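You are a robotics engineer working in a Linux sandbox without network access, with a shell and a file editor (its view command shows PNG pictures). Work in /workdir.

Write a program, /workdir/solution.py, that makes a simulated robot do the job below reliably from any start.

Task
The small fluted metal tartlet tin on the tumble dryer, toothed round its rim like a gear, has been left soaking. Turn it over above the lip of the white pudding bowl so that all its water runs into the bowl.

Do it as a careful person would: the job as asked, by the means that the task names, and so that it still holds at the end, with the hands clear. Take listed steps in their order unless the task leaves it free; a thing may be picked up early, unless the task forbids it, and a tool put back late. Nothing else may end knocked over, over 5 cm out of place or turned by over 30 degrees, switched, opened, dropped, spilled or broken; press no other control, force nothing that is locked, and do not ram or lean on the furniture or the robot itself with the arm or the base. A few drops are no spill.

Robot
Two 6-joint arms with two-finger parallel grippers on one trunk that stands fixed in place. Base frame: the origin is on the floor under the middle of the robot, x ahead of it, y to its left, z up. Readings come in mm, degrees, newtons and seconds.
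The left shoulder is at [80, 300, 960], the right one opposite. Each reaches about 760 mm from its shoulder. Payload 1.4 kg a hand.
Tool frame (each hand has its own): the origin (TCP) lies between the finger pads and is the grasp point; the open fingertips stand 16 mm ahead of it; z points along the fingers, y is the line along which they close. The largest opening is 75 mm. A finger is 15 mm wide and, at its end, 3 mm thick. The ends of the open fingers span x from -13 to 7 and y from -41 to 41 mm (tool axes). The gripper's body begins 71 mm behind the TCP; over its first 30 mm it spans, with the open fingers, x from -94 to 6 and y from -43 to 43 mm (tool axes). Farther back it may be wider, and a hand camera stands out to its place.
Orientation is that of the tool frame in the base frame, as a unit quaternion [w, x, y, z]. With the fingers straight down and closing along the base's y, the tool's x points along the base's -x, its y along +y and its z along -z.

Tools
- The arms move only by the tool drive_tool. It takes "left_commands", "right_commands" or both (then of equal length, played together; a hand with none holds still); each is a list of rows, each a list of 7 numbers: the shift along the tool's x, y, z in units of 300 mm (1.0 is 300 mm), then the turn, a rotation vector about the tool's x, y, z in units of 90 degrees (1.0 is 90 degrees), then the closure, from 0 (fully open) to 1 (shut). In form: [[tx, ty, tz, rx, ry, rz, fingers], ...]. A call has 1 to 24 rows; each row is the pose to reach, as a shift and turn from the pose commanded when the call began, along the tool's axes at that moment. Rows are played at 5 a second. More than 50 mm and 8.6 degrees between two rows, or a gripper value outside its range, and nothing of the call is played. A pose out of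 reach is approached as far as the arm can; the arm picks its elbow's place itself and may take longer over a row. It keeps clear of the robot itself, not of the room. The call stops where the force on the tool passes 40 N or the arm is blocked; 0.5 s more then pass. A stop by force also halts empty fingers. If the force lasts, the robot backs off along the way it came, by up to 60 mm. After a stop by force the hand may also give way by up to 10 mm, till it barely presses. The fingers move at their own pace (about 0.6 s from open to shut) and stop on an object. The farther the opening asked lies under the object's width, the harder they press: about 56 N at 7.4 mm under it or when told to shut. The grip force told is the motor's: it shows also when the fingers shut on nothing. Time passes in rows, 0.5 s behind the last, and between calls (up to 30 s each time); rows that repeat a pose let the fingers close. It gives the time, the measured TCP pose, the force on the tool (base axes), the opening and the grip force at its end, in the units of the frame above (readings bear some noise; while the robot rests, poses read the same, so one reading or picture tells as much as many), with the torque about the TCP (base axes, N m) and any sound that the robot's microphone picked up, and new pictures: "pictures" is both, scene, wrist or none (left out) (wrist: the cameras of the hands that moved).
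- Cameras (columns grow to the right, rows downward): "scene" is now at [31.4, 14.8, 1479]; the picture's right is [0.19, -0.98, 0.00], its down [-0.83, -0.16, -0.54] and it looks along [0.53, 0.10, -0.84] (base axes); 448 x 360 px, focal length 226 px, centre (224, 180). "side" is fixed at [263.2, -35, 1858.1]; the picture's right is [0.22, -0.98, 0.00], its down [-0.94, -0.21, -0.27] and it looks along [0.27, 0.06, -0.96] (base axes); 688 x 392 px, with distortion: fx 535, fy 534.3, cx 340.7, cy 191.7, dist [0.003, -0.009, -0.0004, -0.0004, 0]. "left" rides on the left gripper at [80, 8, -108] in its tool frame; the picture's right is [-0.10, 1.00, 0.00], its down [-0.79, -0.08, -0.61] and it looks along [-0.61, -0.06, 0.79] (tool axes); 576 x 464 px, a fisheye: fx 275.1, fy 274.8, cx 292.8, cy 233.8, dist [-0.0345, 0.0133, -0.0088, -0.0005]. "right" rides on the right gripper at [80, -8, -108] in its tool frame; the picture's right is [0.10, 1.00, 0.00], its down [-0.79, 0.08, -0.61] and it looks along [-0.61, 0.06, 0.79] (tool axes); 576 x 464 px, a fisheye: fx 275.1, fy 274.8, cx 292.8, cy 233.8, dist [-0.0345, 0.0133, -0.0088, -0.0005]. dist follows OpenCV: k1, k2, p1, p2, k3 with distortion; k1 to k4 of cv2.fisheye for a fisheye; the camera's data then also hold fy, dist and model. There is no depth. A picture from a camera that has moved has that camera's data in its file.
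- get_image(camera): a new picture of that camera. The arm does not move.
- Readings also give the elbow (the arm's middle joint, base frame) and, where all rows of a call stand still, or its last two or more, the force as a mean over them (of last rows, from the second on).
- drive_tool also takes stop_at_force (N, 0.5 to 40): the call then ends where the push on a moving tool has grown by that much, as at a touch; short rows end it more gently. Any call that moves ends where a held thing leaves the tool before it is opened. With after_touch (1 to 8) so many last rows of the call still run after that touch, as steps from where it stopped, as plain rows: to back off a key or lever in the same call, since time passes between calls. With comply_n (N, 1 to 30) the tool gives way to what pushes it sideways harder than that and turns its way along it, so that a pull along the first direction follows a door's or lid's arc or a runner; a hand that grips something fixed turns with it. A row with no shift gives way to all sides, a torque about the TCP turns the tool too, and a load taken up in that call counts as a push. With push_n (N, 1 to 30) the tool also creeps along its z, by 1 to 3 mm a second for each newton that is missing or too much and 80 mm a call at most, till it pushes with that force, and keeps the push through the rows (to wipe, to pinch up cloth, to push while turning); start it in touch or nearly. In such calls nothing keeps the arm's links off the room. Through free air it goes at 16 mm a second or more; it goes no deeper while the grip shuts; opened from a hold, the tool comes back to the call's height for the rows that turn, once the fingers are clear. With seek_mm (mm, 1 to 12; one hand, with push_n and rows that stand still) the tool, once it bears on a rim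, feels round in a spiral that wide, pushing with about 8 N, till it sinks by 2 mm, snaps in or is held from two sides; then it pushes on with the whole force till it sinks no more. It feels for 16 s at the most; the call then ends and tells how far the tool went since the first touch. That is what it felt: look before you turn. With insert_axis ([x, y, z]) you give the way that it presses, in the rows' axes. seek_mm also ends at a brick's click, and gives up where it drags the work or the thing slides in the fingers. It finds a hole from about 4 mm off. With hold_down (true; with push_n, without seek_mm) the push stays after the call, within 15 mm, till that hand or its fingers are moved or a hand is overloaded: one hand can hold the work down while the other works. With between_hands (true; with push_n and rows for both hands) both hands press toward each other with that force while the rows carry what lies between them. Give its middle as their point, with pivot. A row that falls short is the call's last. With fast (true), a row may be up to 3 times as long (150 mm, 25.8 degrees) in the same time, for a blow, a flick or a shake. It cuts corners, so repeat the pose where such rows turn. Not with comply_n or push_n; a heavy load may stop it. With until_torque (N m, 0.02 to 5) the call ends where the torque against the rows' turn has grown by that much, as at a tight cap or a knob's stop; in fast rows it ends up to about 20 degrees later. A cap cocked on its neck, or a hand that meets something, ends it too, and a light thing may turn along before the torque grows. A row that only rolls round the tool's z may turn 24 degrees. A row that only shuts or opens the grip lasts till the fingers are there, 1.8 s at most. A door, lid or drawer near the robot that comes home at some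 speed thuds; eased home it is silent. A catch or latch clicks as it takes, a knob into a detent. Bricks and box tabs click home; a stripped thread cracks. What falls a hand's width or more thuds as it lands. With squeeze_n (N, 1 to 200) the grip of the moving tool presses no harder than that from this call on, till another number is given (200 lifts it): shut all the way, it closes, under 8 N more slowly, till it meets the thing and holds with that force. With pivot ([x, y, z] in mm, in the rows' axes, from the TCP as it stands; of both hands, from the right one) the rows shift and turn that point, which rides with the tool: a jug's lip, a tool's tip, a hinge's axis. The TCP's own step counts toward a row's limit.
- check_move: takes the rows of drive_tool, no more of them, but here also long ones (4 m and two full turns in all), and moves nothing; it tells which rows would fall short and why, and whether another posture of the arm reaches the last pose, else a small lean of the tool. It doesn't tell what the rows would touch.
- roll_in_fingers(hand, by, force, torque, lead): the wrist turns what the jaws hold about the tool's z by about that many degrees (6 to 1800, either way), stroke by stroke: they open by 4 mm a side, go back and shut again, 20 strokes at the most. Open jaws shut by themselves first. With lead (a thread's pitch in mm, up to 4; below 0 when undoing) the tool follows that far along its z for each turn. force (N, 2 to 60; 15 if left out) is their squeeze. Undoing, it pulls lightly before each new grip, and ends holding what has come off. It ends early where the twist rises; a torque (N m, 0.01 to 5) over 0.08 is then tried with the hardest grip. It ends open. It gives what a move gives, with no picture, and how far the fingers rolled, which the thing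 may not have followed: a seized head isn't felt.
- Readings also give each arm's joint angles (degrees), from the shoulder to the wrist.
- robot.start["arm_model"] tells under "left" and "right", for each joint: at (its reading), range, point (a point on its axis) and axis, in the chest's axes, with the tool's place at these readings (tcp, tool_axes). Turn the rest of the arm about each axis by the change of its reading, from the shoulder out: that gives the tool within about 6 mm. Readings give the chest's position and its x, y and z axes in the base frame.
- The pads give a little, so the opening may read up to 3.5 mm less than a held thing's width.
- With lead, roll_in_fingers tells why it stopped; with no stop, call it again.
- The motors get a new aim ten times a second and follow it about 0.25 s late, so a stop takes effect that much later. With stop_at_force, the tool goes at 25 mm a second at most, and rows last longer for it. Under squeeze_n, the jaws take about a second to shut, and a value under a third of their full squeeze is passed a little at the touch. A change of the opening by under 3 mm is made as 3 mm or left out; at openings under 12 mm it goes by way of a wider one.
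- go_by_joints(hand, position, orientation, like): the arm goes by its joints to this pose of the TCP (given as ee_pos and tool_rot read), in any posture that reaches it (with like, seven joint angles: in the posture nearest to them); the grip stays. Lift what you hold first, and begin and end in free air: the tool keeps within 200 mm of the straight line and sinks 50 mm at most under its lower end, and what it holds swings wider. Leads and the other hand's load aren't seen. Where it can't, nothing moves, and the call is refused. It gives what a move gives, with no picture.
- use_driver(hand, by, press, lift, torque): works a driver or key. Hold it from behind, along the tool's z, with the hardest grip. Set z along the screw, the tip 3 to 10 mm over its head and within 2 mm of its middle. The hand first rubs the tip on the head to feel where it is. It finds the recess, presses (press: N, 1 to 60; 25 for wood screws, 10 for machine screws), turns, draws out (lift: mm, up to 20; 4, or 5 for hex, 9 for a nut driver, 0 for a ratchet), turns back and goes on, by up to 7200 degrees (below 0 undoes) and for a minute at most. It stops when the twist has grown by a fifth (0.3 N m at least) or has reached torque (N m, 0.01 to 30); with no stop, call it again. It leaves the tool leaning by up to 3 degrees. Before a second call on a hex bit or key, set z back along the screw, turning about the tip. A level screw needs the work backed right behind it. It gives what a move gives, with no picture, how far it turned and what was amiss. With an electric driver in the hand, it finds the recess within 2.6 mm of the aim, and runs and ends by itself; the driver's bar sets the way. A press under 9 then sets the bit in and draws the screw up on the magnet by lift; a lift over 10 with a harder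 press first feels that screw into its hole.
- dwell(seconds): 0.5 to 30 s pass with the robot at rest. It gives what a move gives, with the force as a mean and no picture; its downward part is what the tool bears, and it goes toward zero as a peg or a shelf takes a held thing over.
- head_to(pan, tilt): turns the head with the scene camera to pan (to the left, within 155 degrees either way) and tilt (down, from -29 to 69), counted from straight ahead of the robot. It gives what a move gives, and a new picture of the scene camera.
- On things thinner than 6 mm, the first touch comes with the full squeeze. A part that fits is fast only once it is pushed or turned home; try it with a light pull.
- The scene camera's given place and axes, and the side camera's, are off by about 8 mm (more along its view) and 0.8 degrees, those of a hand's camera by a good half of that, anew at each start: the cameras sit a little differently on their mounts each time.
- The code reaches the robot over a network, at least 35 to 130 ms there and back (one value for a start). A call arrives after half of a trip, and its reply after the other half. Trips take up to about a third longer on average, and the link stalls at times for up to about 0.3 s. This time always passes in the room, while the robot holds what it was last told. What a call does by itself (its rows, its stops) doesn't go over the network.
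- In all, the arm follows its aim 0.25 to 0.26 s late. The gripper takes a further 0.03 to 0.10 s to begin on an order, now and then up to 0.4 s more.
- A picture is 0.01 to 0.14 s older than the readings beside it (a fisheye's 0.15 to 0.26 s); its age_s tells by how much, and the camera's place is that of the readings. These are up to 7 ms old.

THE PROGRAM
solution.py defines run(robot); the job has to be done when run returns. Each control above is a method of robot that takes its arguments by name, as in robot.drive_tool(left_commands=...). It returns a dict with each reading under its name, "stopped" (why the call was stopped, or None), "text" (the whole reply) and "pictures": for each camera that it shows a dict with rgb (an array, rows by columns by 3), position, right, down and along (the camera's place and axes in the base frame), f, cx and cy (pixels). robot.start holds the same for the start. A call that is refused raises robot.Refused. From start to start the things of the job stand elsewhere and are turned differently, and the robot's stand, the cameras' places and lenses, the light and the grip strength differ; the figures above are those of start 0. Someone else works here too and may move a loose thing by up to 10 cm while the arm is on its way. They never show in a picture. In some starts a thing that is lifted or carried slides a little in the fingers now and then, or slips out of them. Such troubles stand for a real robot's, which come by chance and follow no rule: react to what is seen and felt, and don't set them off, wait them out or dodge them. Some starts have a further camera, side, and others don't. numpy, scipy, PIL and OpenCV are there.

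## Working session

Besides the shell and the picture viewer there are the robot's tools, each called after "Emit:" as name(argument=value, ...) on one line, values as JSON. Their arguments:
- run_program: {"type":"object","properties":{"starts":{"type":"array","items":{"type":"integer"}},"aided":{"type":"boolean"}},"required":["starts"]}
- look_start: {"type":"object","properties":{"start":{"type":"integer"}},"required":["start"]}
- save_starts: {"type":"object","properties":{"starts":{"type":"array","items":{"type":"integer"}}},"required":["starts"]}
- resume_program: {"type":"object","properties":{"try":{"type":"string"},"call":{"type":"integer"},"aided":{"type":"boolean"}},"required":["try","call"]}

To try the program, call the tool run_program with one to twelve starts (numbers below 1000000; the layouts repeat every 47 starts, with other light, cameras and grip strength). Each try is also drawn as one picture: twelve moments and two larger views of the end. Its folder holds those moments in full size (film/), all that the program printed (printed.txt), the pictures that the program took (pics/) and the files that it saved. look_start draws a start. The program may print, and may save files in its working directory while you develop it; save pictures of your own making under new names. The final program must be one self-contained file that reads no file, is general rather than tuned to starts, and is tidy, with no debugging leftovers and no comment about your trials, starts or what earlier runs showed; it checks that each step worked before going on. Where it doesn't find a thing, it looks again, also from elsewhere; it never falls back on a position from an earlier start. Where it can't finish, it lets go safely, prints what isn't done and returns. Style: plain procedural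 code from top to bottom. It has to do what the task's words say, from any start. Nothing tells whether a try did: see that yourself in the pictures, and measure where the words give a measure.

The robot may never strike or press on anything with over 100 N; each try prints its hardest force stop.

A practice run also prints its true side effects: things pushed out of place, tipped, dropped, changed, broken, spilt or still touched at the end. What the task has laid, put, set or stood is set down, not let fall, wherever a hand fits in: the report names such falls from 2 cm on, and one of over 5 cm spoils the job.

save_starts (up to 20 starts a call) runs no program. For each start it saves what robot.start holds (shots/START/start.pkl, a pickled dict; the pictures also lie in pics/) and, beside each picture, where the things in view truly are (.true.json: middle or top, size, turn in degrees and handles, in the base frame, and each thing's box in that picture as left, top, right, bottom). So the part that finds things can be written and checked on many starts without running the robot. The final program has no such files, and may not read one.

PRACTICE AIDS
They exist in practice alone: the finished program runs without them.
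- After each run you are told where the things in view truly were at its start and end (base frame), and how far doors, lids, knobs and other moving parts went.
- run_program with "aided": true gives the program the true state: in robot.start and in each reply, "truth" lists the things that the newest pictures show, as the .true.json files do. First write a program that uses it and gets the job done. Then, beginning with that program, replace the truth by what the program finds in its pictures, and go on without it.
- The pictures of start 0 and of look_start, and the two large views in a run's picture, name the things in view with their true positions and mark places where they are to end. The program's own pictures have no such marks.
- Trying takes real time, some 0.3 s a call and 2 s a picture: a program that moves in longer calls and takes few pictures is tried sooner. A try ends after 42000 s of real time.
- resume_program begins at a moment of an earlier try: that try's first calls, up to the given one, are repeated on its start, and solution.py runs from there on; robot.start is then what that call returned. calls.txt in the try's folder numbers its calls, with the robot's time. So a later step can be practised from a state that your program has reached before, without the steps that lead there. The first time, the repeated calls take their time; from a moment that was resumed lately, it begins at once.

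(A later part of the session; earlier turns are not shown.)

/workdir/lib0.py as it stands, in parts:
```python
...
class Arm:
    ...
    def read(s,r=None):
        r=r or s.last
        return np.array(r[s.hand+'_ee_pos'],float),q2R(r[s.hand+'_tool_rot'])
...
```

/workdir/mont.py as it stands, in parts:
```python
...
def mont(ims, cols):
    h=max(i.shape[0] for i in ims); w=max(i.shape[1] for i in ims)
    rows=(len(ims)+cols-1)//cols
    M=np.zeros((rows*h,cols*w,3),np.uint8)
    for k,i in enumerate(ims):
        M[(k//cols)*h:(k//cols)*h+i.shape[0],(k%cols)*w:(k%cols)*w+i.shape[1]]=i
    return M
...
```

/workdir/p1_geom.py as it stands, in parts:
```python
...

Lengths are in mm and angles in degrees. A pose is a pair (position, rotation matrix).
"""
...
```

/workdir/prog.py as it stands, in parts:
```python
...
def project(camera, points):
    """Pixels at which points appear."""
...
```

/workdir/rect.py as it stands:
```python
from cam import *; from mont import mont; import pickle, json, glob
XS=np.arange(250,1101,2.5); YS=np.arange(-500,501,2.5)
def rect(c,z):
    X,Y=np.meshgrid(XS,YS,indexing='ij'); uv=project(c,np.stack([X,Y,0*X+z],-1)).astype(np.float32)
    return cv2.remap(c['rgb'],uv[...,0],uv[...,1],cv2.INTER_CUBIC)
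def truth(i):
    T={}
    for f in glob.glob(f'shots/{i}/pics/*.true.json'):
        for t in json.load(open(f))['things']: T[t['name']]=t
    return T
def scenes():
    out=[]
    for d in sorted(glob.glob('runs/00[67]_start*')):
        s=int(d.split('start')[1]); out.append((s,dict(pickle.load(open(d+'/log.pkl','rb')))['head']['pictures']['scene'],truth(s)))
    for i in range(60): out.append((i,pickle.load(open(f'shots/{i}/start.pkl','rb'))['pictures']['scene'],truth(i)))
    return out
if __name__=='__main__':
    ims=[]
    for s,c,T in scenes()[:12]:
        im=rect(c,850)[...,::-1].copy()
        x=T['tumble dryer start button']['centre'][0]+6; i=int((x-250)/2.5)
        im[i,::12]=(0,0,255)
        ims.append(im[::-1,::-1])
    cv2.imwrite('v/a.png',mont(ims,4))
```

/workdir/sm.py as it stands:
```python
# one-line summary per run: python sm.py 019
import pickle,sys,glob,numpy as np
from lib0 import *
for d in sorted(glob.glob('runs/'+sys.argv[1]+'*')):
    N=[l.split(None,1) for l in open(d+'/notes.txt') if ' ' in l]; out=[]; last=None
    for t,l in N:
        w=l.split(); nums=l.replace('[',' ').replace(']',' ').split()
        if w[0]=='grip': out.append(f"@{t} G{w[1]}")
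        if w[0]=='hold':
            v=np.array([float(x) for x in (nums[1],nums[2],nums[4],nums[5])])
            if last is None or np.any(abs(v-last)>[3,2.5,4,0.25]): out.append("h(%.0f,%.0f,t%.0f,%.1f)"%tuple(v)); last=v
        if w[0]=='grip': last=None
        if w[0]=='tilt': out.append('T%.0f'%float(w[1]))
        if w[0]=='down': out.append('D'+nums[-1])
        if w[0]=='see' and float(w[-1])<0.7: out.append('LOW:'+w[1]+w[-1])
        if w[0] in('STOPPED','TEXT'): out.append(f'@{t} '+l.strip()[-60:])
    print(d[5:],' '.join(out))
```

Emit:
run_program(starts=[193,197,228,203,213,230,223,222], aided=false)

```text
start 193: the program ran to its end; ended at 228 s after 158 calls; force stops 0; side effects: none; picture: runs/034_start193/film.png
truly, at the start (base frame, mm): tartlet tin middle [559.0, 59.0, 863.0], turned 8.0 degrees; pudding bowl middle [773.0, -77.0, 880.0], turned -84.0 degrees; tumble dryer start button middle [444.0, -235.0, 760.0], slid to -0.0 (shut 0.0, open 2.0); washing machine start button middle [464.0, 395.0, 760.0], slid to -0.0 (shut 0.0, open 2.0); tumble dryer water tank middle [518.0, 208.0, 768.0], slid to 0.0 (shut 0.0, open 200.0); tumble dryer power button middle [444.0, -130.0, 760.0], slid to -0.0 (shut 0.0, open 2.0); washing machine power button middle [464.0, 500.0, 760.0], slid to -0.0 (shut 0.0, open 2.0); tumble dryer program dial middle [436.0, 25.0, 776.0], turned to -0.0 degrees (shut 0.0, open 315.0); washing machine program dial middle [456.0, 655.0, 776.0], turned to -0.0 degrees (shut 0.0, open 315.0); sock middle [719.0, 498.0, 855.0], its own corners (two of the hem, then the upper outer ends) [[576.0, 627.0, 859.0], [653.0, 436.0, 852.0], [900.0, 413.0, 853.0], [899.0, 493.0, 855.0]], the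 middle of its top edge [671.0, 518.0, 852.0], 100% lying open; egg cup middle [823.0, 200.0, 877.0], turned -180.0 degrees
truly, at the end (base frame, mm): tartlet tin middle [510.0, 69.0, 863.0], turned 10.0 degrees; pudding bowl middle [773.0, -77.0, 880.0], turned -84.0 degrees; tumble dryer start button middle [444.0, -235.0, 760.0], slid to -0.0 (shut 0.0, open 2.0); tumble dryer water tank middle [518.0, 208.0, 768.0], slid to 0.0 (shut 0.0, open 200.0); sock middle [719.0, 498.0, 855.0], its own corners (two of the hem, then the upper outer ends) [[576.0, 627.0, 859.0], [653.0, 436.0, 852.0], [900.0, 413.0, 853.0], [899.0, 493.0, 855.0]], the middle of its top edge [671.0, 518.0, 852.0], 100% lying open; washing machine program dial middle [456.0, 655.0, 776.0], turned to -0.0 degrees (shut 0.0, open 315.0); tumble dryer power button middle [444.0, -130.0, 760.0], slid to -0.0 (shut 0.0, open 2.0)
truly, parts that move: tumble dryer start button slides from 0 (shut) to 2 (open) mm: -0 at the start, -0 to -0 on the way, -0 at the end; washing machine start button slides from 0 (shut) to 2 (open) mm: -0 at the start, -0 to -0 on the way, -0 at the end; tumble dryer water tank slides from 0 (shut) to 200 (open) mm: 0 at the start, 0 to 0 on the way, 0 at the end; tumble dryer power button slides from 0 (shut) to 2 (open) mm: -0 at the start, -0 to -0 on the way, -0 at the end; washing machine power button slides from 0 (shut) to 2 (open) mm: -0 at the start, -0 to -0 on the way, -0 at the end; tumble dryer program dial turns from 0 (shut) to 315 (open) degrees: -0 at the start, -0 to -0 on the way, -0 at the end; washing machine program dial turns from 0 (shut) to 315 (open) degrees: -0 at the start, -0 to -0 on the way, -0 at the end; tumble dryer door turns from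 0 (shut) to 130 (open) degrees: 0 at the start, 0 to 0 on the way, 0 at the end
Done: the water is in the bowl, and the empty tin stands on the dryer.

start 197: the program ran to its end; ended at 258 s after 185 calls; force stops 0; side effects: none; picture: runs/034_start197/film.png
truly, at the start (base frame, mm): tartlet tin middle [715.0, 84.0, 863.0], turned 160.0 degrees; pudding bowl middle [784.0, -85.0, 880.0], turned -70.0 degrees; tumble dryer start button middle [344.0, -285.0, 760.0], slid to -0.0 (shut 0.0, open 2.0); washing machine start button middle [364.0, 345.0, 760.0], slid to -0.0 (shut 0.0, open 2.0); tumble dryer power button middle [344.0, -180.0, 760.0], slid to -0.0 (shut 0.0, open 2.0); tumble dryer water tank middle [418.0, 158.0, 768.0], slid to 0.0 (shut 0.0, open 200.0); washing machine power button middle [364.0, 450.0, 760.0], slid to -0.0 (shut 0.0, open 2.0); sock middle [619.0, 448.0, 855.0], its own corners (two of the hem, then the upper outer ends) [[476.0, 577.0, 859.0], [553.0, 386.0, 852.0], [800.0, 363.0, 853.0], [799.0, 443.0, 855.0]], the middle of its top edge [571.0, 468.0, 852.0], 100% lying open; tumble dryer program dial middle [336.0, -25.0, 776.0], turned to -0.0 degrees (shut 0.0, open 315.0); washing machine program dial middle [356.0, 605.0, 776.0], turned to -0.0 degrees (shut 0.0, open 315.0)
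truly, at the end (base frame, mm): tartlet tin middle [411.0, 41.0, 863.0], turned 145.0 degrees; pudding bowl middle [784.0, -85.0, 880.0], turned -70.0 degrees; sock middle [619.0, 448.0, 855.0], its own corners (two of the hem, then the upper outer ends) [[476.0, 577.0, 859.0], [553.0, 386.0, 852.0], [800.0, 363.0, 853.0], [799.0, 443.0, 855.0]], the middle of its top edge [571.0, 468.0, 852.0], 100% lying open; washing machine program dial middle [356.0, 605.0, 776.0], turned to -0.0 degrees (shut 0.0, open 315.0); tumble dryer power button middle [344.0, -180.0, 760.0], slid to -0.0 (shut 0.0, open 2.0); tumble dryer water tank middle [418.0, 158.0, 768.0], slid to 0.0 (shut 0.0, open 200.0); sock middle [619.0, 718.0, 855.0], its own corners (two of the hem, then the upper outer ends) [[476.0, 847.0, 859.0], [553.0, 656.0, 852.0], [800.0, 633.0, 853.0], [799.0, 713.0, 855.0]], the middle of its top edge [571.0, 738.0, 852.0], 100% lying open
truly, parts that move: tumble dryer start button slides from 0 (shut) to 2 (open) mm: -0 at the start, -0 to -0 on the way, -0 at the end; washing machine start button slides from 0 (shut) to 2 (open) mm: -0 at the start, -0 to -0 on the way, -0 at the end; tumble dryer power button slides from 0 (shut) to 2 (open) mm: -0 at the start, -0 to -0 on the way, -0 at the end; tumble dryer water tank slides from 0 (shut) to 200 (open) mm: 0 at the start, 0 to 0 on the way, 0 at the end; washing machine power button slides from 0 (shut) to 2 (open) mm: -0 at the start, -0 to -0 on the way, -0 at the end; tumble dryer program dial turns from 0 (shut) to 315 (open) degrees: -0 at the start, -0 to -0 on the way, -0 at the end; washing machine program dial turns from 0 (shut) to 315 (open) degrees: -0 at the start, -0 to -0 on the way,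 -0 at the end; tumble dryer door turns from 0 (shut) to 130 (open) degrees: 0 at the start, 0 to 0 on the way, 0 at the end
Done: the water is in the bowl, and the empty tin stands on the dryer.

start 228: the program ran to its end; ended at 223 s after 151 calls; force stops 0; side effects: none; picture: runs/034_start228/film.png
truly, at the start (base frame, mm): tartlet tin middle [523.0, 147.0, 863.0], turned -128.0 degrees; pudding bowl middle [803.0, -117.0, 880.0], turned 178.0 degrees; tumble dryer start button middle [394.0, -285.0, 760.0], slid to -0.0 (shut 0.0, open 2.0); washing machine start button middle [414.0, 345.0, 760.0], slid to -0.0 (shut 0.0, open 2.0); tumble dryer power button middle [394.0, -180.0, 760.0], slid to -0.0 (shut 0.0, open 2.0); washing machine power button middle [414.0, 450.0, 760.0], slid to -0.0 (shut 0.0, open 2.0); tumble dryer water tank middle [468.0, 158.0, 768.0], slid to 0.0 (shut 0.0, open 200.0); tumble dryer program dial middle [386.0, -25.0, 776.0], turned to -0.0 degrees (shut 0.0, open 315.0); sock middle [669.0, 448.0, 855.0], its own corners (two of the hem, then the upper outer ends) [[526.0, 577.0, 859.0], [603.0, 386.0, 852.0], [850.0, 363.0, 853.0], [849.0, 443.0, 855.0]], the middle of its top edge [621.0, 468.0, 852.0], 100% lying open; washing machine program dial middle [406.0, 605.0, 776.0], turned to -0.0 degrees (shut 0.0, open 315.0); egg cup middle [820.0, 150.0, 877.0], turned -180.0 degrees
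truly, at the end (base frame, mm): tartlet tin middle [468.0, 75.0, 863.0], turned -130.0 degrees; pudding bowl middle [803.0, -117.0, 880.0], turned 178.0 degrees; tumble dryer start button middle [394.0, -285.0, 760.0], slid to -0.0 (shut 0.0, open 2.0); sock middle [669.0, 448.0, 855.0], its own corners (two of the hem, then the upper outer ends) [[526.0, 577.0, 859.0], [603.0, 386.0, 852.0], [850.0, 363.0, 853.0], [849.0, 443.0, 855.0]], the middle of its top edge [621.0, 468.0, 852.0], 100% lying open; washing machine program dial middle [406.0, 605.0, 776.0], turned to -0.0 degrees (shut 0.0, open 315.0); tumble dryer water tank middle [468.0, 158.0, 768.0], slid to 0.0 (shut 0.0, open 200.0); sock middle [669.0, 718.0, 855.0], its own corners (two of the hem, then the upper outer ends) [[526.0, 847.0, 859.0], [603.0, 656.0, 852.0], [850.0, 633.0, 853.0], [849.0, 713.0, 855.0]], the middle of its top edge [621.0, 738.0, 852.0], 100% lying open
truly, parts that move: tumble dryer start button slides from 0 (shut) to 2 (open) mm: -0 at the start, -0 to -0 on the way, -0 at the end; washing machine start button slides from 0 (shut) to 2 (open) mm: -0 at the start, -0 to -0 on the way, -0 at the end; tumble dryer power button slides from 0 (shut) to 2 (open) mm: -0 at the start, -0 to -0 on the way, -0 at the end; washing machine power button slides from 0 (shut) to 2 (open) mm: -0 at the start, -0 to -0 on the way, -0 at the end; tumble dryer water tank slides from 0 (shut) to 200 (open) mm: 0 at the start, 0 to 0 on the way, 0 at the end; tumble dryer program dial turns from 0 (shut) to 315 (open) degrees: -0 at the start, -0 to -0 on the way, -0 at the end; washing machine program dial turns from 0 (shut) to 315 (open) degrees: -0 at the start, -0 to -0 on the way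, -0 at the end; tumble dryer door turns from 0 (shut) to 130 (open) degrees: 0 at the start, 0 to 0 on the way, 0 at the end
Done: the water is in the bowl, and the empty tin stands on the dryer.

start 203: the program ran to its end; ended at 205 s after 153 calls; force stops 0; side effects: none; picture: runs/034_start203/film.png
truly, at the start (base frame, mm): tartlet tin middle [634.0, 141.0, 863.0], turned 104.0 degrees; pudding bowl middle [731.0, -83.0, 880.0], turned -115.0 degrees; tumble dryer start button middle [344.0, -235.0, 760.0], slid to -0.0 (shut 0.0, open 2.0); tumble dryer water tank middle [418.0, 208.0, 768.0], slid to 0.0 (shut 0.0, open 200.0); washing machine start button middle [364.0, 395.0, 760.0], slid to -0.0 (shut 0.0, open 2.0); tumble dryer power button middle [344.0, -130.0, 760.0], slid to -0.0 (shut 0.0, open 2.0); washing machine power button middle [364.0, 500.0, 760.0], slid to -0.0 (shut 0.0, open 2.0); sock middle [619.0, 498.0, 855.0], its own corners (two of the hem, then the upper outer ends) [[476.0, 627.0, 859.0], [553.0, 436.0, 852.0], [800.0, 413.0, 853.0], [799.0, 493.0, 855.0]], the middle of its top edge [571.0, 518.0, 852.0], 100% lying open; tumble dryer program dial middle [336.0, 25.0, 776.0], turned to -0.0 degrees (shut 0.0, open 315.0); egg cup middle [747.0, 200.0, 877.0], turned -180.0 degrees; washing machine program dial middle [356.0, 655.0, 776.0], turned to -0.0 degrees (shut 0.0, open 315.0)
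truly, at the end (base frame, mm): tartlet tin middle [481.0, 148.0, 863.0], turned 71.0 degrees; pudding bowl middle [731.0, -83.0, 880.0], turned -115.0 degrees; sock middle [619.0, 498.0, 855.0], its own corners (two of the hem, then the upper outer ends) [[476.0, 627.0, 859.0], [553.0, 436.0, 852.0], [800.0, 413.0, 853.0], [799.0, 493.0, 855.0]], the middle of its top edge [571.0, 518.0, 852.0], 100% lying open; tumble dryer water tank middle [418.0, 208.0, 768.0], slid to 0.0 (shut 0.0, open 200.0); washing machine program dial middle [356.0, 655.0, 776.0], turned to -0.0 degrees (shut 0.0, open 315.0); egg cup middle [747.0, 200.0, 877.0], turned -180.0 degrees
truly, parts that move: tumble dryer start button slides from 0 (shut) to 2 (open) mm: -0 at the start, -0 to -0 on the way, -0 at the end; tumble dryer water tank slides from 0 (shut) to 200 (open) mm: 0 at the start, 0 to 0 on the way, 0 at the end; washing machine start button slides from 0 (shut) to 2 (open) mm: -0 at the start, -0 to -0 on the way, -0 at the end; tumble dryer power button slides from 0 (shut) to 2 (open) mm: -0 at the start, -0 to -0 on the way, -0 at the end; washing machine power button slides from 0 (shut) to 2 (open) mm: -0 at the start, -0 to -0 on the way, -0 at the end; tumble dryer program dial turns from 0 (shut) to 315 (open) degrees: -0 at the start, -0 to -0 on the way, -0 at the end; washing machine program dial turns from 0 (shut) to 315 (open) degrees: -0 at the start, -0 to -0 on the way, -0 at the end
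Done: the water is in the bowl, and the empty tin stands on the dryer.

start 213: the program ran to its end; ended at 221 s after 151 calls; force stops 0; side effects: none; picture: runs/034_start213/film.png
truly, at the start (base frame, mm): tartlet tin middle [642.0, 158.0, 863.0], turned -111.0 degrees; pudding bowl middle [675.0, -246.0, 880.0], turned 95.0 degrees; washing machine start button middle [414.0, 295.0, 760.0], slid to -0.0 (shut 0.0, open 2.0); tumble dryer start button middle [394.0, -335.0, 760.0], slid to -0.0 (shut 0.0, open 2.0); tumble dryer power button middle [394.0, -230.0, 760.0], slid to -0.0 (shut 0.0, open 2.0); washing machine power button middle [414.0, 400.0, 760.0], slid to -0.0 (shut 0.0, open 2.0); tumble dryer water tank middle [468.0, 108.0, 768.0], slid to 0.0 (shut 0.0, open 200.0); tumble dryer program dial middle [386.0, -75.0, 776.0], turned to -0.0 degrees (shut 0.0, open 315.0); washing machine program dial middle [406.0, 555.0, 776.0], turned to -0.0 degrees (shut 0.0, open 315.0); sock middle [669.0, 398.0, 855.0], its own corners (two of the hem, then the upper outer ends) [[526.0, 527.0, 859.0], [603.0, 336.0, 852.0], [850.0, 313.0, 853.0], [849.0, 393.0, 855.0]], the middle of its top edge [621.0, 418.0, 852.0], 100% lying open
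truly, at the end (base frame, mm): tartlet tin middle [527.0, 130.0, 863.0], turned -113.0 degrees; pudding bowl middle [675.0, -246.0, 880.0], turned 95.0 degrees; tumble dryer start button middle [394.0, -335.0, 760.0], slid to -0.0 (shut 0.0, open 2.0); washing machine program dial middle [406.0, 555.0, 776.0], turned to -0.0 degrees (shut 0.0, open 315.0); tumble dryer power button middle [394.0, -230.0, 760.0], slid to -0.0 (shut 0.0, open 2.0); sock middle [669.0, 398.0, 855.0], its own corners (two of the hem, then the upper outer ends) [[526.0, 527.0, 859.0], [603.0, 336.0, 852.0], [850.0, 313.0, 853.0], [849.0, 393.0, 855.0]], the middle of its top edge [621.0, 418.0, 852.0], 100% lying open; tumble dryer water tank middle [468.0, 108.0, 768.0], slid to 0.0 (shut 0.0, open 200.0); tumble dryer program dial middle [386.0, -75.0, 776.0], turned to -0.0 degrees (shut 0.0, open 315.0)
truly, parts that move: washing machine start button slides from 0 (shut) to 2 (open) mm: -0 at the start, -0 to -0 on the way, -0 at the end; tumble dryer start button slides from 0 (shut) to 2 (open) mm: -0 at the start, -0 to -0 on the way, -0 at the end; tumble dryer power button slides from 0 (shut) to 2 (open) mm: -0 at the start, -0 to -0 on the way, -0 at the end; washing machine power button slides from 0 (shut) to 2 (open) mm: -0 at the start, -0 to -0 on the way, -0 at the end; tumble dryer water tank slides from 0 (shut) to 200 (open) mm: 0 at the start, 0 to 0 on the way, 0 at the end; tumble dryer program dial turns from 0 (shut) to 315 (open) degrees: -0 at the start, -0 to -0 on the way, -0 at the end; washing machine program dial turns from 0 (shut) to 315 (open) degrees: -0 at the start, -0 to -0 on the way, -0 at the end
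Done: the water is in the bowl, and the empty tin stands on the dryer.

start 230: the program ran to its end; ended at 239 s after 167 calls; force stops 0; side effects: none; picture: runs/034_start230/film.png
truly, at the start (base frame, mm): tartlet tin middle [739.0, 178.0, 863.0], turned 97.0 degrees; pudding bowl middle [745.0, -288.0, 880.0], turned -17.0 degrees; washing machine start button middle [414.0, 295.0, 760.0], slid to -0.0 (shut 0.0, open 2.0); tumble dryer start button middle [394.0, -335.0, 760.0], slid to -0.0 (shut 0.0, open 2.0); tumble dryer power button middle [394.0, -230.0, 760.0], slid to -0.0 (shut 0.0, open 2.0); washing machine power button middle [414.0, 400.0, 760.0], slid to -0.0 (shut 0.0, open 2.0); tumble dryer water tank middle [468.0, 108.0, 768.0], slid to 0.0 (shut 0.0, open 200.0); tumble dryer program dial middle [386.0, -75.0, 776.0], turned to -0.0 degrees (shut 0.0, open 315.0); washing machine program dial middle [406.0, 555.0, 776.0], turned to -0.0 degrees (shut 0.0, open 315.0); sock middle [669.0, 398.0, 855.0], its own corners (two of the hem, then the upper outer ends) [[526.0, 527.0, 859.0], [603.0, 336.0, 852.0], [850.0, 313.0, 853.0], [849.0, 393.0, 855.0]], the middle of its top edge [621.0, 418.0, 852.0], 100% lying open
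truly, at the end (base frame, mm): tartlet tin middle [507.0, 110.0, 863.0], turned 72.0 degrees; pudding bowl middle [745.0, -288.0, 880.0], turned -17.0 degrees; tumble dryer start button middle [394.0, -335.0, 760.0], slid to -0.0 (shut 0.0, open 2.0); washing machine program dial middle [406.0, 555.0, 776.0], turned to -0.0 degrees (shut 0.0, open 315.0); tumble dryer power button middle [394.0, -230.0, 760.0], slid to -0.0 (shut 0.0, open 2.0); sock middle [669.0, 398.0, 855.0], its own corners (two of the hem, then the upper outer ends) [[526.0, 527.0, 859.0], [603.0, 336.0, 852.0], [850.0, 313.0, 853.0], [849.0, 393.0, 855.0]], the middle of its top edge [621.0, 418.0, 852.0], 100% lying open; tumble dryer water tank middle [468.0, 108.0, 768.0], slid to 0.0 (shut 0.0, open 200.0); tumble dryer program dial middle [386.0, -75.0, 776.0], turned to -0.0 degrees (shut 0.0, open 315.0); sock middle [669.0, 668.0, 855.0], its own corners (two of the hem, then the upper outer ends) [[526.0, 797.0, 859.0], [603.0, 606.0, 852.0], [850.0, 583.0, 853.0], [849.0, 663.0, 855.0]], the middle of its top edge [621.0, 688.0, 852.0], 100% lying open
truly, parts that move: washing machine start button slides from 0 (shut) to 2 (open) mm: -0 at the start, -0 to -0 on the way, -0 at the end; tumble dryer start button slides from 0 (shut) to 2 (open) mm: -0 at the start, -0 to -0 on the way, -0 at the end; tumble dryer power button slides from 0 (shut) to 2 (open) mm: -0 at the start, -0 to -0 on the way, -0 at the end; washing machine power button slides from 0 (shut) to 2 (open) mm: -0 at the start, -0 to -0 on the way, -0 at the end; tumble dryer water tank slides from 0 (shut) to 200 (open) mm: 0 at the start, 0 to 0 on the way, 0 at the end; tumble dryer program dial turns from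 0 (shut) to 315 (open) degrees: -0 at the start, -0 to -0 on the way, -0 at the end; washing machine program dial turns from 0 (shut) to 315 (open) degrees: -0 at the start, -0 to -0 on the way, -0 at the end
Done: the water is in the bowl, and the empty tin stands on the dryer.

start 223: the program ran to its end; ended at 139 s after 102 calls; force stops 0; side effects: none; picture: runs/034_start223/film.png
truly, at the start (base frame, mm): tartlet tin middle [651.0, 211.0, 863.0], turned 127.0 degrees; pudding bowl middle [711.0, -2.0, 880.0], turned 90.0 degrees; tumble dryer start button middle [444.0, -285.0, 760.0], slid to -0.0 (shut 0.0, open 2.0); washing machine start button middle [464.0, 345.0, 760.0], slid to -0.0 (shut 0.0, open 2.0); tumble dryer power button middle [444.0, -180.0, 760.0], slid to -0.0 (shut 0.0, open 2.0); washing machine power button middle [464.0, 450.0, 760.0], slid to -0.0 (shut 0.0, open 2.0); tumble dryer water tank middle [518.0, 158.0, 768.0], slid to 0.0 (shut 0.0, open 200.0); tumble dryer program dial middle [436.0, -25.0, 776.0], turned to -0.0 degrees (shut 0.0, open 315.0); washing machine program dial middle [456.0, 605.0, 776.0], turned to -0.0 degrees (shut 0.0, open 315.0); sock middle [719.0, 448.0, 855.0], its own corners (two of the hem, then the upper outer ends) [[576.0, 577.0, 859.0], [653.0, 386.0, 852.0], [900.0, 363.0, 853.0], [899.0, 443.0, 855.0]], the middle of its top edge [671.0, 468.0, 852.0], 100% lying open; egg cup middle [770.0, 241.0, 877.0], turned -180.0 degrees
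truly, at the end (base frame, mm): tartlet tin middle [659.0, 204.0, 863.0], turned 112.0 degrees; pudding bowl middle [711.0, -2.0, 880.0], turned 90.0 degrees; tumble dryer start button middle [444.0, -285.0, 760.0], slid to -0.0 (shut 0.0, open 2.0); washing machine program dial middle [456.0, 605.0, 776.0], turned to -0.0 degrees (shut 0.0, open 315.0); tumble dryer power button middle [444.0, -180.0, 760.0], slid to -0.0 (shut 0.0, open 2.0); tumble dryer water tank middle [518.0, 158.0, 768.0], slid to 0.0 (shut 0.0, open 200.0); sock middle [719.0, 448.0, 855.0], its own corners (two of the hem, then the upper outer ends) [[576.0, 577.0, 859.0], [653.0, 386.0, 852.0], [900.0, 363.0, 853.0], [899.0, 443.0, 855.0]], the middle of its top edge [671.0, 468.0, 852.0], 100% lying open; egg cup middle [770.0, 241.0, 877.0], turned -180.0 degrees
truly, parts that move: tumble dryer start button slides from 0 (shut) to 2 (open) mm: -0 at the start, -0 to -0 on the way, -0 at the end; washing machine start button slides from 0 (shut) to 2 (open) mm: -0 at the start, -0 to -0 on the way, -0 at the end; tumble dryer power button slides from 0 (shut) to 2 (open) mm: -0 at the start, -0 to -0 on the way, -0 at the end; washing machine power button slides from 0 (shut) to 2 (open) mm: -0 at the start, -0 to -0 on the way, -0 at the end; tumble dryer water tank slides from 0 (shut) to 200 (open) mm: 0 at the start, 0 to 0 on the way, 0 at the end; tumble dryer program dial turns from 0 (shut) to 315 (open) degrees: -0 at the start, -0 to -0 on the way, -0 at the end; washing machine program dial turns from 0 (shut) to 315 (open) degrees: -0 at the start, -0 to -0 on the way, -0 at the end
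Done: the water is in the bowl, and the empty tin stands on the dryer.

start 222: the program ran to its end; ended at 144 s after 100 calls; force stops 0; side effects: none; picture: runs/034_start222/film.png
truly, at the start (base frame, mm): tartlet tin middle [640.0, -37.0, 863.0], turned 154.0 degrees; pudding bowl middle [766.0, -232.0, 880.0], turned -80.0 degrees; tumble dryer start button middle [444.0, -335.0, 760.0], slid to -0.0 (shut 0.0, open 2.0); washing machine start button middle [464.0, 295.0, 760.0], slid to -0.0 (shut 0.0, open 2.0); tumble dryer power button middle [444.0, -230.0, 760.0], slid to -0.0 (shut 0.0, open 2.0); washing machine power button middle [464.0, 400.0, 760.0], slid to -0.0 (shut 0.0, open 2.0); tumble dryer program dial middle [436.0, -75.0, 776.0], turned to -0.0 degrees (shut 0.0, open 315.0); tumble dryer water tank middle [518.0, 108.0, 768.0], slid to 0.0 (shut 0.0, open 200.0); washing machine program dial middle [456.0, 555.0, 776.0], turned to -0.0 degrees (shut 0.0, open 315.0); sock middle [719.0, 398.0, 855.0], its own corners (two of the hem, then the upper outer ends) [[576.0, 527.0, 859.0], [653.0, 336.0, 852.0], [900.0, 313.0, 853.0], [899.0, 393.0, 855.0]], the middle of its top edge [671.0, 418.0, 852.0], 100% lying open
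truly, at the end (base frame, mm): tartlet tin middle [650.0, -40.0, 863.0], turned 145.0 degrees; pudding bowl middle [766.0, -232.0, 880.0], turned -80.0 degrees; tumble dryer start button middle [444.0, -335.0, 760.0], slid to -0.0 (shut 0.0, open 2.0); washing machine power button middle [464.0, 400.0, 760.0], slid to -0.0 (shut 0.0, open 2.0); washing machine start button middle [464.0, 295.0, 760.0], slid to -0.0 (shut 0.0, open 2.0); washing machine program dial middle [456.0, 555.0, 776.0], turned to -0.0 degrees (shut 0.0, open 315.0); tumble dryer power button middle [444.0, -230.0, 760.0], slid to -0.0 (shut 0.0, open 2.0); sock middle [719.0, 398.0, 855.0], its own corners (two of the hem, then the upper outer ends) [[576.0, 527.0, 859.0], [653.0, 336.0, 852.0], [900.0, 313.0, 853.0], [899.0, 393.0, 855.0]], the middle of its top edge [671.0, 418.0, 852.0], 100% lying open; tumble dryer program dial middle [436.0, -75.0, 776.0], turned to -0.0 degrees (shut 0.0, open 315.0); tumble dryer water tank middle [518.0, 108.0, 768.0], slid to 0.0 (shut 0.0, open 200.0)
truly, parts that move: tumble dryer start button slides from 0 (shut) to 2 (open) mm: -0 at the start, -0 to -0 on the way, -0 at the end; washing machine start button slides from 0 (shut) to 2 (open) mm: -0 at the start, -0 to -0 on the way, -0 at the end; tumble dryer power button slides from 0 (shut) to 2 (open) mm: -0 at the start, -0 to -0 on the way, -0 at the end; washing machine power button slides from 0 (shut) to 2 (open) mm: -0 at the start, -0 to -0 on the way, -0 at the end; tumble dryer program dial turns from 0 (shut) to 315 (open) degrees: -0 at the start, -0 to -0 on the way, -0 at the end; tumble dryer water tank slides from 0 (shut) to 200 (open) mm: 0 at the start, 0 to 0 on the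 way, 0 at the end; washing machine program dial turns from 0 (shut) to 315 (open) degrees: -0 at the start, -0 to -0 on the way, -0 at the end; tumble dryer drum turns from 0 (shut) to 120 (open) degrees: -0 at the start, -0 to -0 on the way, -0 at the end
Done: the water is in the bowl, and the empty tin stands on the dryer.
```

```bash
cd /workdir && python sm.py 034; cat mont.py; ls runs/034_start228 runs/034_start228/film; grep -h place runs/034*/notes.txt | tr '\n' ' '
```

```text
034_start193 @54 G1.7 h(23,6,t0,1.7) LOW:check_hold0.65 h(26,2,t0,2.0) LOW:check_hold0.69 h(28,2,t0,1.7) D-1.1 @111 G6.3 @133 G1.7 h(28,-1,t0,1.7) h(31,-7,t6,1.3) h(31,-6,t1,1.3) T142 D2.
034_start197 @41 G8.3 @68 G1.8 h(26,3,t0,1.8) D-1.1 @127 G7.5 @145 G5.5 @165 G1.8 h(33,-2,t0,1.8) h(30,-3,t1,1.8) T136 D0.3
034_start203 @33 G7.3 @56 G1.7 h(27,4,t0,1.7) LOW:check_hold0.69 D0.4 @117 G1.7 h(26,1,t0,1.7) LOW:check_hold0.64 T146 h(20,0,t0,1.7) D-0.4
034_start213 @42 G1.9 h(27,3,t0,1.9) h(27,2,t0,3.4) h(28,2,t0,1.9) D-0.4 @116 G1.9 h(24,7,t0,1.9) h(26,4,t0,1.9) T137 h(27,3,t1,1.6) h(24,9,t5,1.6) D6.1
034_start222 @34 G7.3 @57 G1.7 h(26,3,t0,1.7) h(27,0,t1,1.7) T135 D0.1
034_start223 @30 G6.2 @54 G1.9 h(26,3,t0,1.9) T146 D0.4
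034_start228 LOW:approach0.64 @31 G4.9 @49 G1.7 h(24,4,t0,1.7) h(28,1,t1,1.7) D-0.6 @115 G7.5 @134 G1.7 h(43,6,t7,1.7) h(28,-1,t7,1.7) h(27,1,t1,1.7) h(31,1,t0,1.7) T142 D2.9
034_start230 LOW:confirm_tin0.68 LOW:approach0.66 @36 G7.6 @60 G7.9 LOW:approach0.68 @80 G1.8 h(24,2,t0,1.8) h(27,1,t1,1.8) D-1. @149 G1.8 h(24,3,t0,1.8) LOW:check_hold0.67 T138 D0.2
import pickle, json, sys, numpy as np, cv2
def mont(ims, cols):
    h=max(i.shape[0] for i in ims); w=max(i.shape[1] for i in ims)
    rows=(len(ims)+cols-1)//cols
    M=np.zeros((rows*h,cols*w,3),np.uint8)
    for k,i in enumerate(ims):
        M[(k//cols)*h:(k//cols)*h+i.shape[0],(k%cols)*w:(k%cols)*w+i.shape[1]]=i
    return M
if __name__=='__main__':
    S=[pickle.load(open(f'shots/{i}/start.pkl','rb')) for i in range(60)]
    cv2.imwrite('v/scenes.png',mont([S[i]['pictures']['scene']['rgb'][...,::-1] for i in range(1,13)],4))
    cv2.imwrite('v/sides.png',mont([S[i]['pictures']['side']['rgb'][...,::-1] for i in range(1,13)],3))
    cr=[]
    for i in range(24):
        T={t['name']:t for t in json.load(open(f'shots/{i}/pics/000_side.true.json'))['things']}
        if 'box' not in T.get('tartlet tin',{}): continue
        b=T['tartlet tin']['box']; cx,cy=(b[0]+b[2])//2,(b[1]+b[3])//2
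        im=S[i]['pictures']['side']['rgb'][max(cy-30,0):cy+30,max(cx-30,0):cx+30,::-1]
        cr.append(cv2.resize(im,None,fx=4,fy=4,interpolation=cv2.INTER_CUBIC))
    cv2.imwrite('v/tins.png',mont(cr,6))
runs/034_start228:
calls.txt
film
film.png
log.pkl
notes.txt
pics
printed.txt
solution.py

runs/034_start228/film:
00_0s.png
01_18s.png
02_36s.png
03_53s.png
04_70s.png
05_84s.png
06_103s.png
07_123s.png
08_149s.png
09_188s.png
10_209s.png
11_223s.png
58 place [-61.   6.   0.] 197 place [0. 0. 0.] 72 place [-317.  -36.    0.] 224 place [0. 0. 0.] 60 place [-174.    8.    0.] 171 place [0. 0. 0.] 47 place [-138.  -40.    0.] 177 place [0. 0. 0.] 111 place [0. 0. 0.] 106 place [0. 0. 0.] 53 place [-65. -70.   0.] 188 place [0. 0. 0.] 86 place [-238.  -60.    0.] 205 place [0. 0. 0.] 
```

View /workdir/runs/034_start228/film.png

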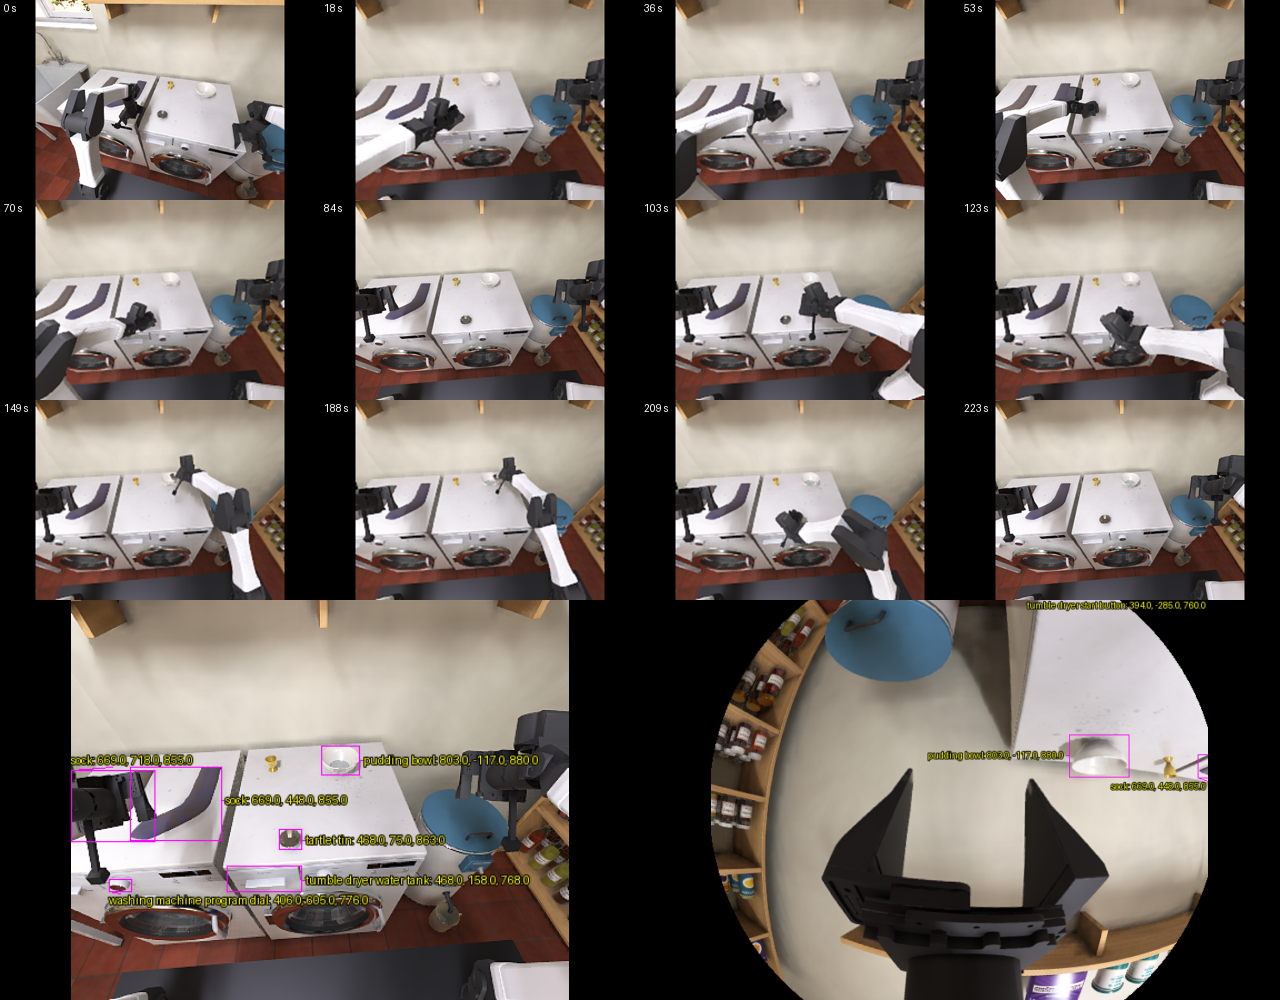

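```bash
cd /workdir && cat > ends.py <<'EOF'
# enlarged last pictures (side if any, else scene) round the bowl: python ends.py 034
for f in ('p1_geom','p2_see'): exec(open(f+'.py').read())
import pickle,glob,sys,json
from mont import mont
from rect import truth
from PIL import Image
ims=[]
for d in sorted(sum((glob.glob('runs/'+a+'*') for a in sys.argv[1:]),[])):
    n=int(d.split('start')[1]); T=truth(n%47); b=np.array(T['pudding bowl']['centre'])
    fs=sorted(glob.glob(d+'/pics/*_side.png')); fs=fs[-1:] if len(fs) and not fs[-1].endswith('000_side.png') else sorted(glob.glob(d+'/pics/*_scene.png'))[-1:]
    cam=json.load(open(fs[0][:-4]+'.json')); cam={k:(np.array(v) if isinstance(v,list) else v) for k,v in cam.items()}
    rgb=np.array(Image.open(fs[0]).convert('RGB'))
    p=project(cam,b[None]+[-20,40,0])[0]; s=300/(330*cam['f']/np.linalg.norm(b-cam['position']))
    im=cv2.warpAffine(rgb,np.array([[s,0,160-s*p[0]],[0,s,130-s*p[1]]]),(320,260),flags=cv2.INTER_CUBIC)
    cv2.putText(im,str(n),(4,16),0,0.6,(255,0,0),2); ims.append(im[...,::-1])
cv2.imwrite('v/m.png',mont(ims,4))
EOF
python ends.py 034; awk '$1>=100' runs/034_start193/notes.txt | cut -c1-150
```

```text
101 see approach tin d [-0.9  1.2 -1.5] turn [0.7 0.  0. ] 0.88
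105 see approach tin d [ 0.1  0.5 -0.5] turn [ 0.9 -1.5  0. ] 1.0
109 miss [1.3 0.6 0. ]
111 grip 6.3 130.61 (np.float64(-1.2172562641305475), 20, -1)
124 see approach tin d [7.6 3.1 7.1] turn [-1.  -1.4  0. ] 0.89
128 see approach tin d [-1.6  0.  -2.7] turn [-1.3 -1.   0. ] 0.96
131 miss [-0.3  1.4  0.3]
133 grip 1.7 113.27 (np.float64(28.714480338710125), 20, -1)
133 see check_hold tin d [-0.3  1.5 -0.4] turn [ 0.4 -0.6  0. ] 1.0
133 hold [28.  -1.1] tilt 0.0 1.7
138 see check_hold tin d [ 1.2 -0.2 -0.4] turn [0.8 0.2 0. ] 0.99
138 hold [28.4 -1.6] tilt 0.5 1.7
141 see check_hold tin d [ 0.9 -1.8 -5.8] turn [ 2.3 -5.3 -0. ] 0.84
141 hold [31.2 -6.7] tilt 6.38 1.3
149 see check_hold tin d [-1.9 -1.7  0.8] turn [ 1.8 -0.9 -0. ] 0.84
149 hold [30.8 -5.9] tilt 0.67 1.3
150 see measure_bowl lip d [-6.9 -5.9 -8. ] turn [0.  2.4 0. ] 0.76
150 see check_hold tin d [-0.  -0.   0.1] turn [ 1.8 -1.  -0. ] 0.86
150 hold [30.8 -5.8] tilt 0.33 1.3
150 see check_hold tin d [-0. -0.  0.] turn [ 1.8 -1.  -0. ] 0.87
150 hold [30.8 -5.8] tilt 0.33 1.3
150 see check_hold tin d [-0.  0. -0.] turn [ 1.8 -1.  -0. ] 0.86
150 hold [30.8 -5.8] tilt 0.33 1.3
161 see check_hold tin d [-0.1 -0.  -0. ] turn [ 1.6 -1.1 -0. ] 0.79
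161 hold [30.7 -5.9] tilt 0.35 1.3
166 see measure_bowl lip d [10.2  6.3 -2.8] turn [1.5 1.3 0. ] 0.77
166 see check_hold tin d [-0.1 -0.3  0. ] turn [ 1.8 -0.9 -0. ] 0.86
166 hold [30.8 -5.9] tilt 0.25 1.3
186 tilt 141.68 141.47
197 place [0. 0. 0.]
197 see check_hold tin d [0.3 0.2 0.2] turn [ 1.8 -1.3 -0. ] 0.84
197 hold [30.8 -5.7] tilt 0.65 1.3
197 see check_hold tin d [-0.3 -0.2  0. ] turn [ 1.8 -1.3 -0. ] 0.84
197 hold [30.7 -5.7] tilt 0.65 1.3
204 see check_hold tin d [ 2.   0.3 -0.6] turn [ 0.2 -0.7  0. ] 0.87
204 hold [30.8 -6.3] tilt 0.29 1.3
208 see check_hold tin d [ 0.9 -0.3  0.1] turn [ 0.3 -1.1 -0. ] 0.8
208 hold [31.2 -6.2] tilt 0.28 1.3
216 down [16.6 14.  11.6  7.9  3.3  1.8  2.   2. ]
228 survey (array([492.,  72.]), array([752., -72.]), array([428., 316.]), 179, np.float64(0.87), 0.2)
228 end
```

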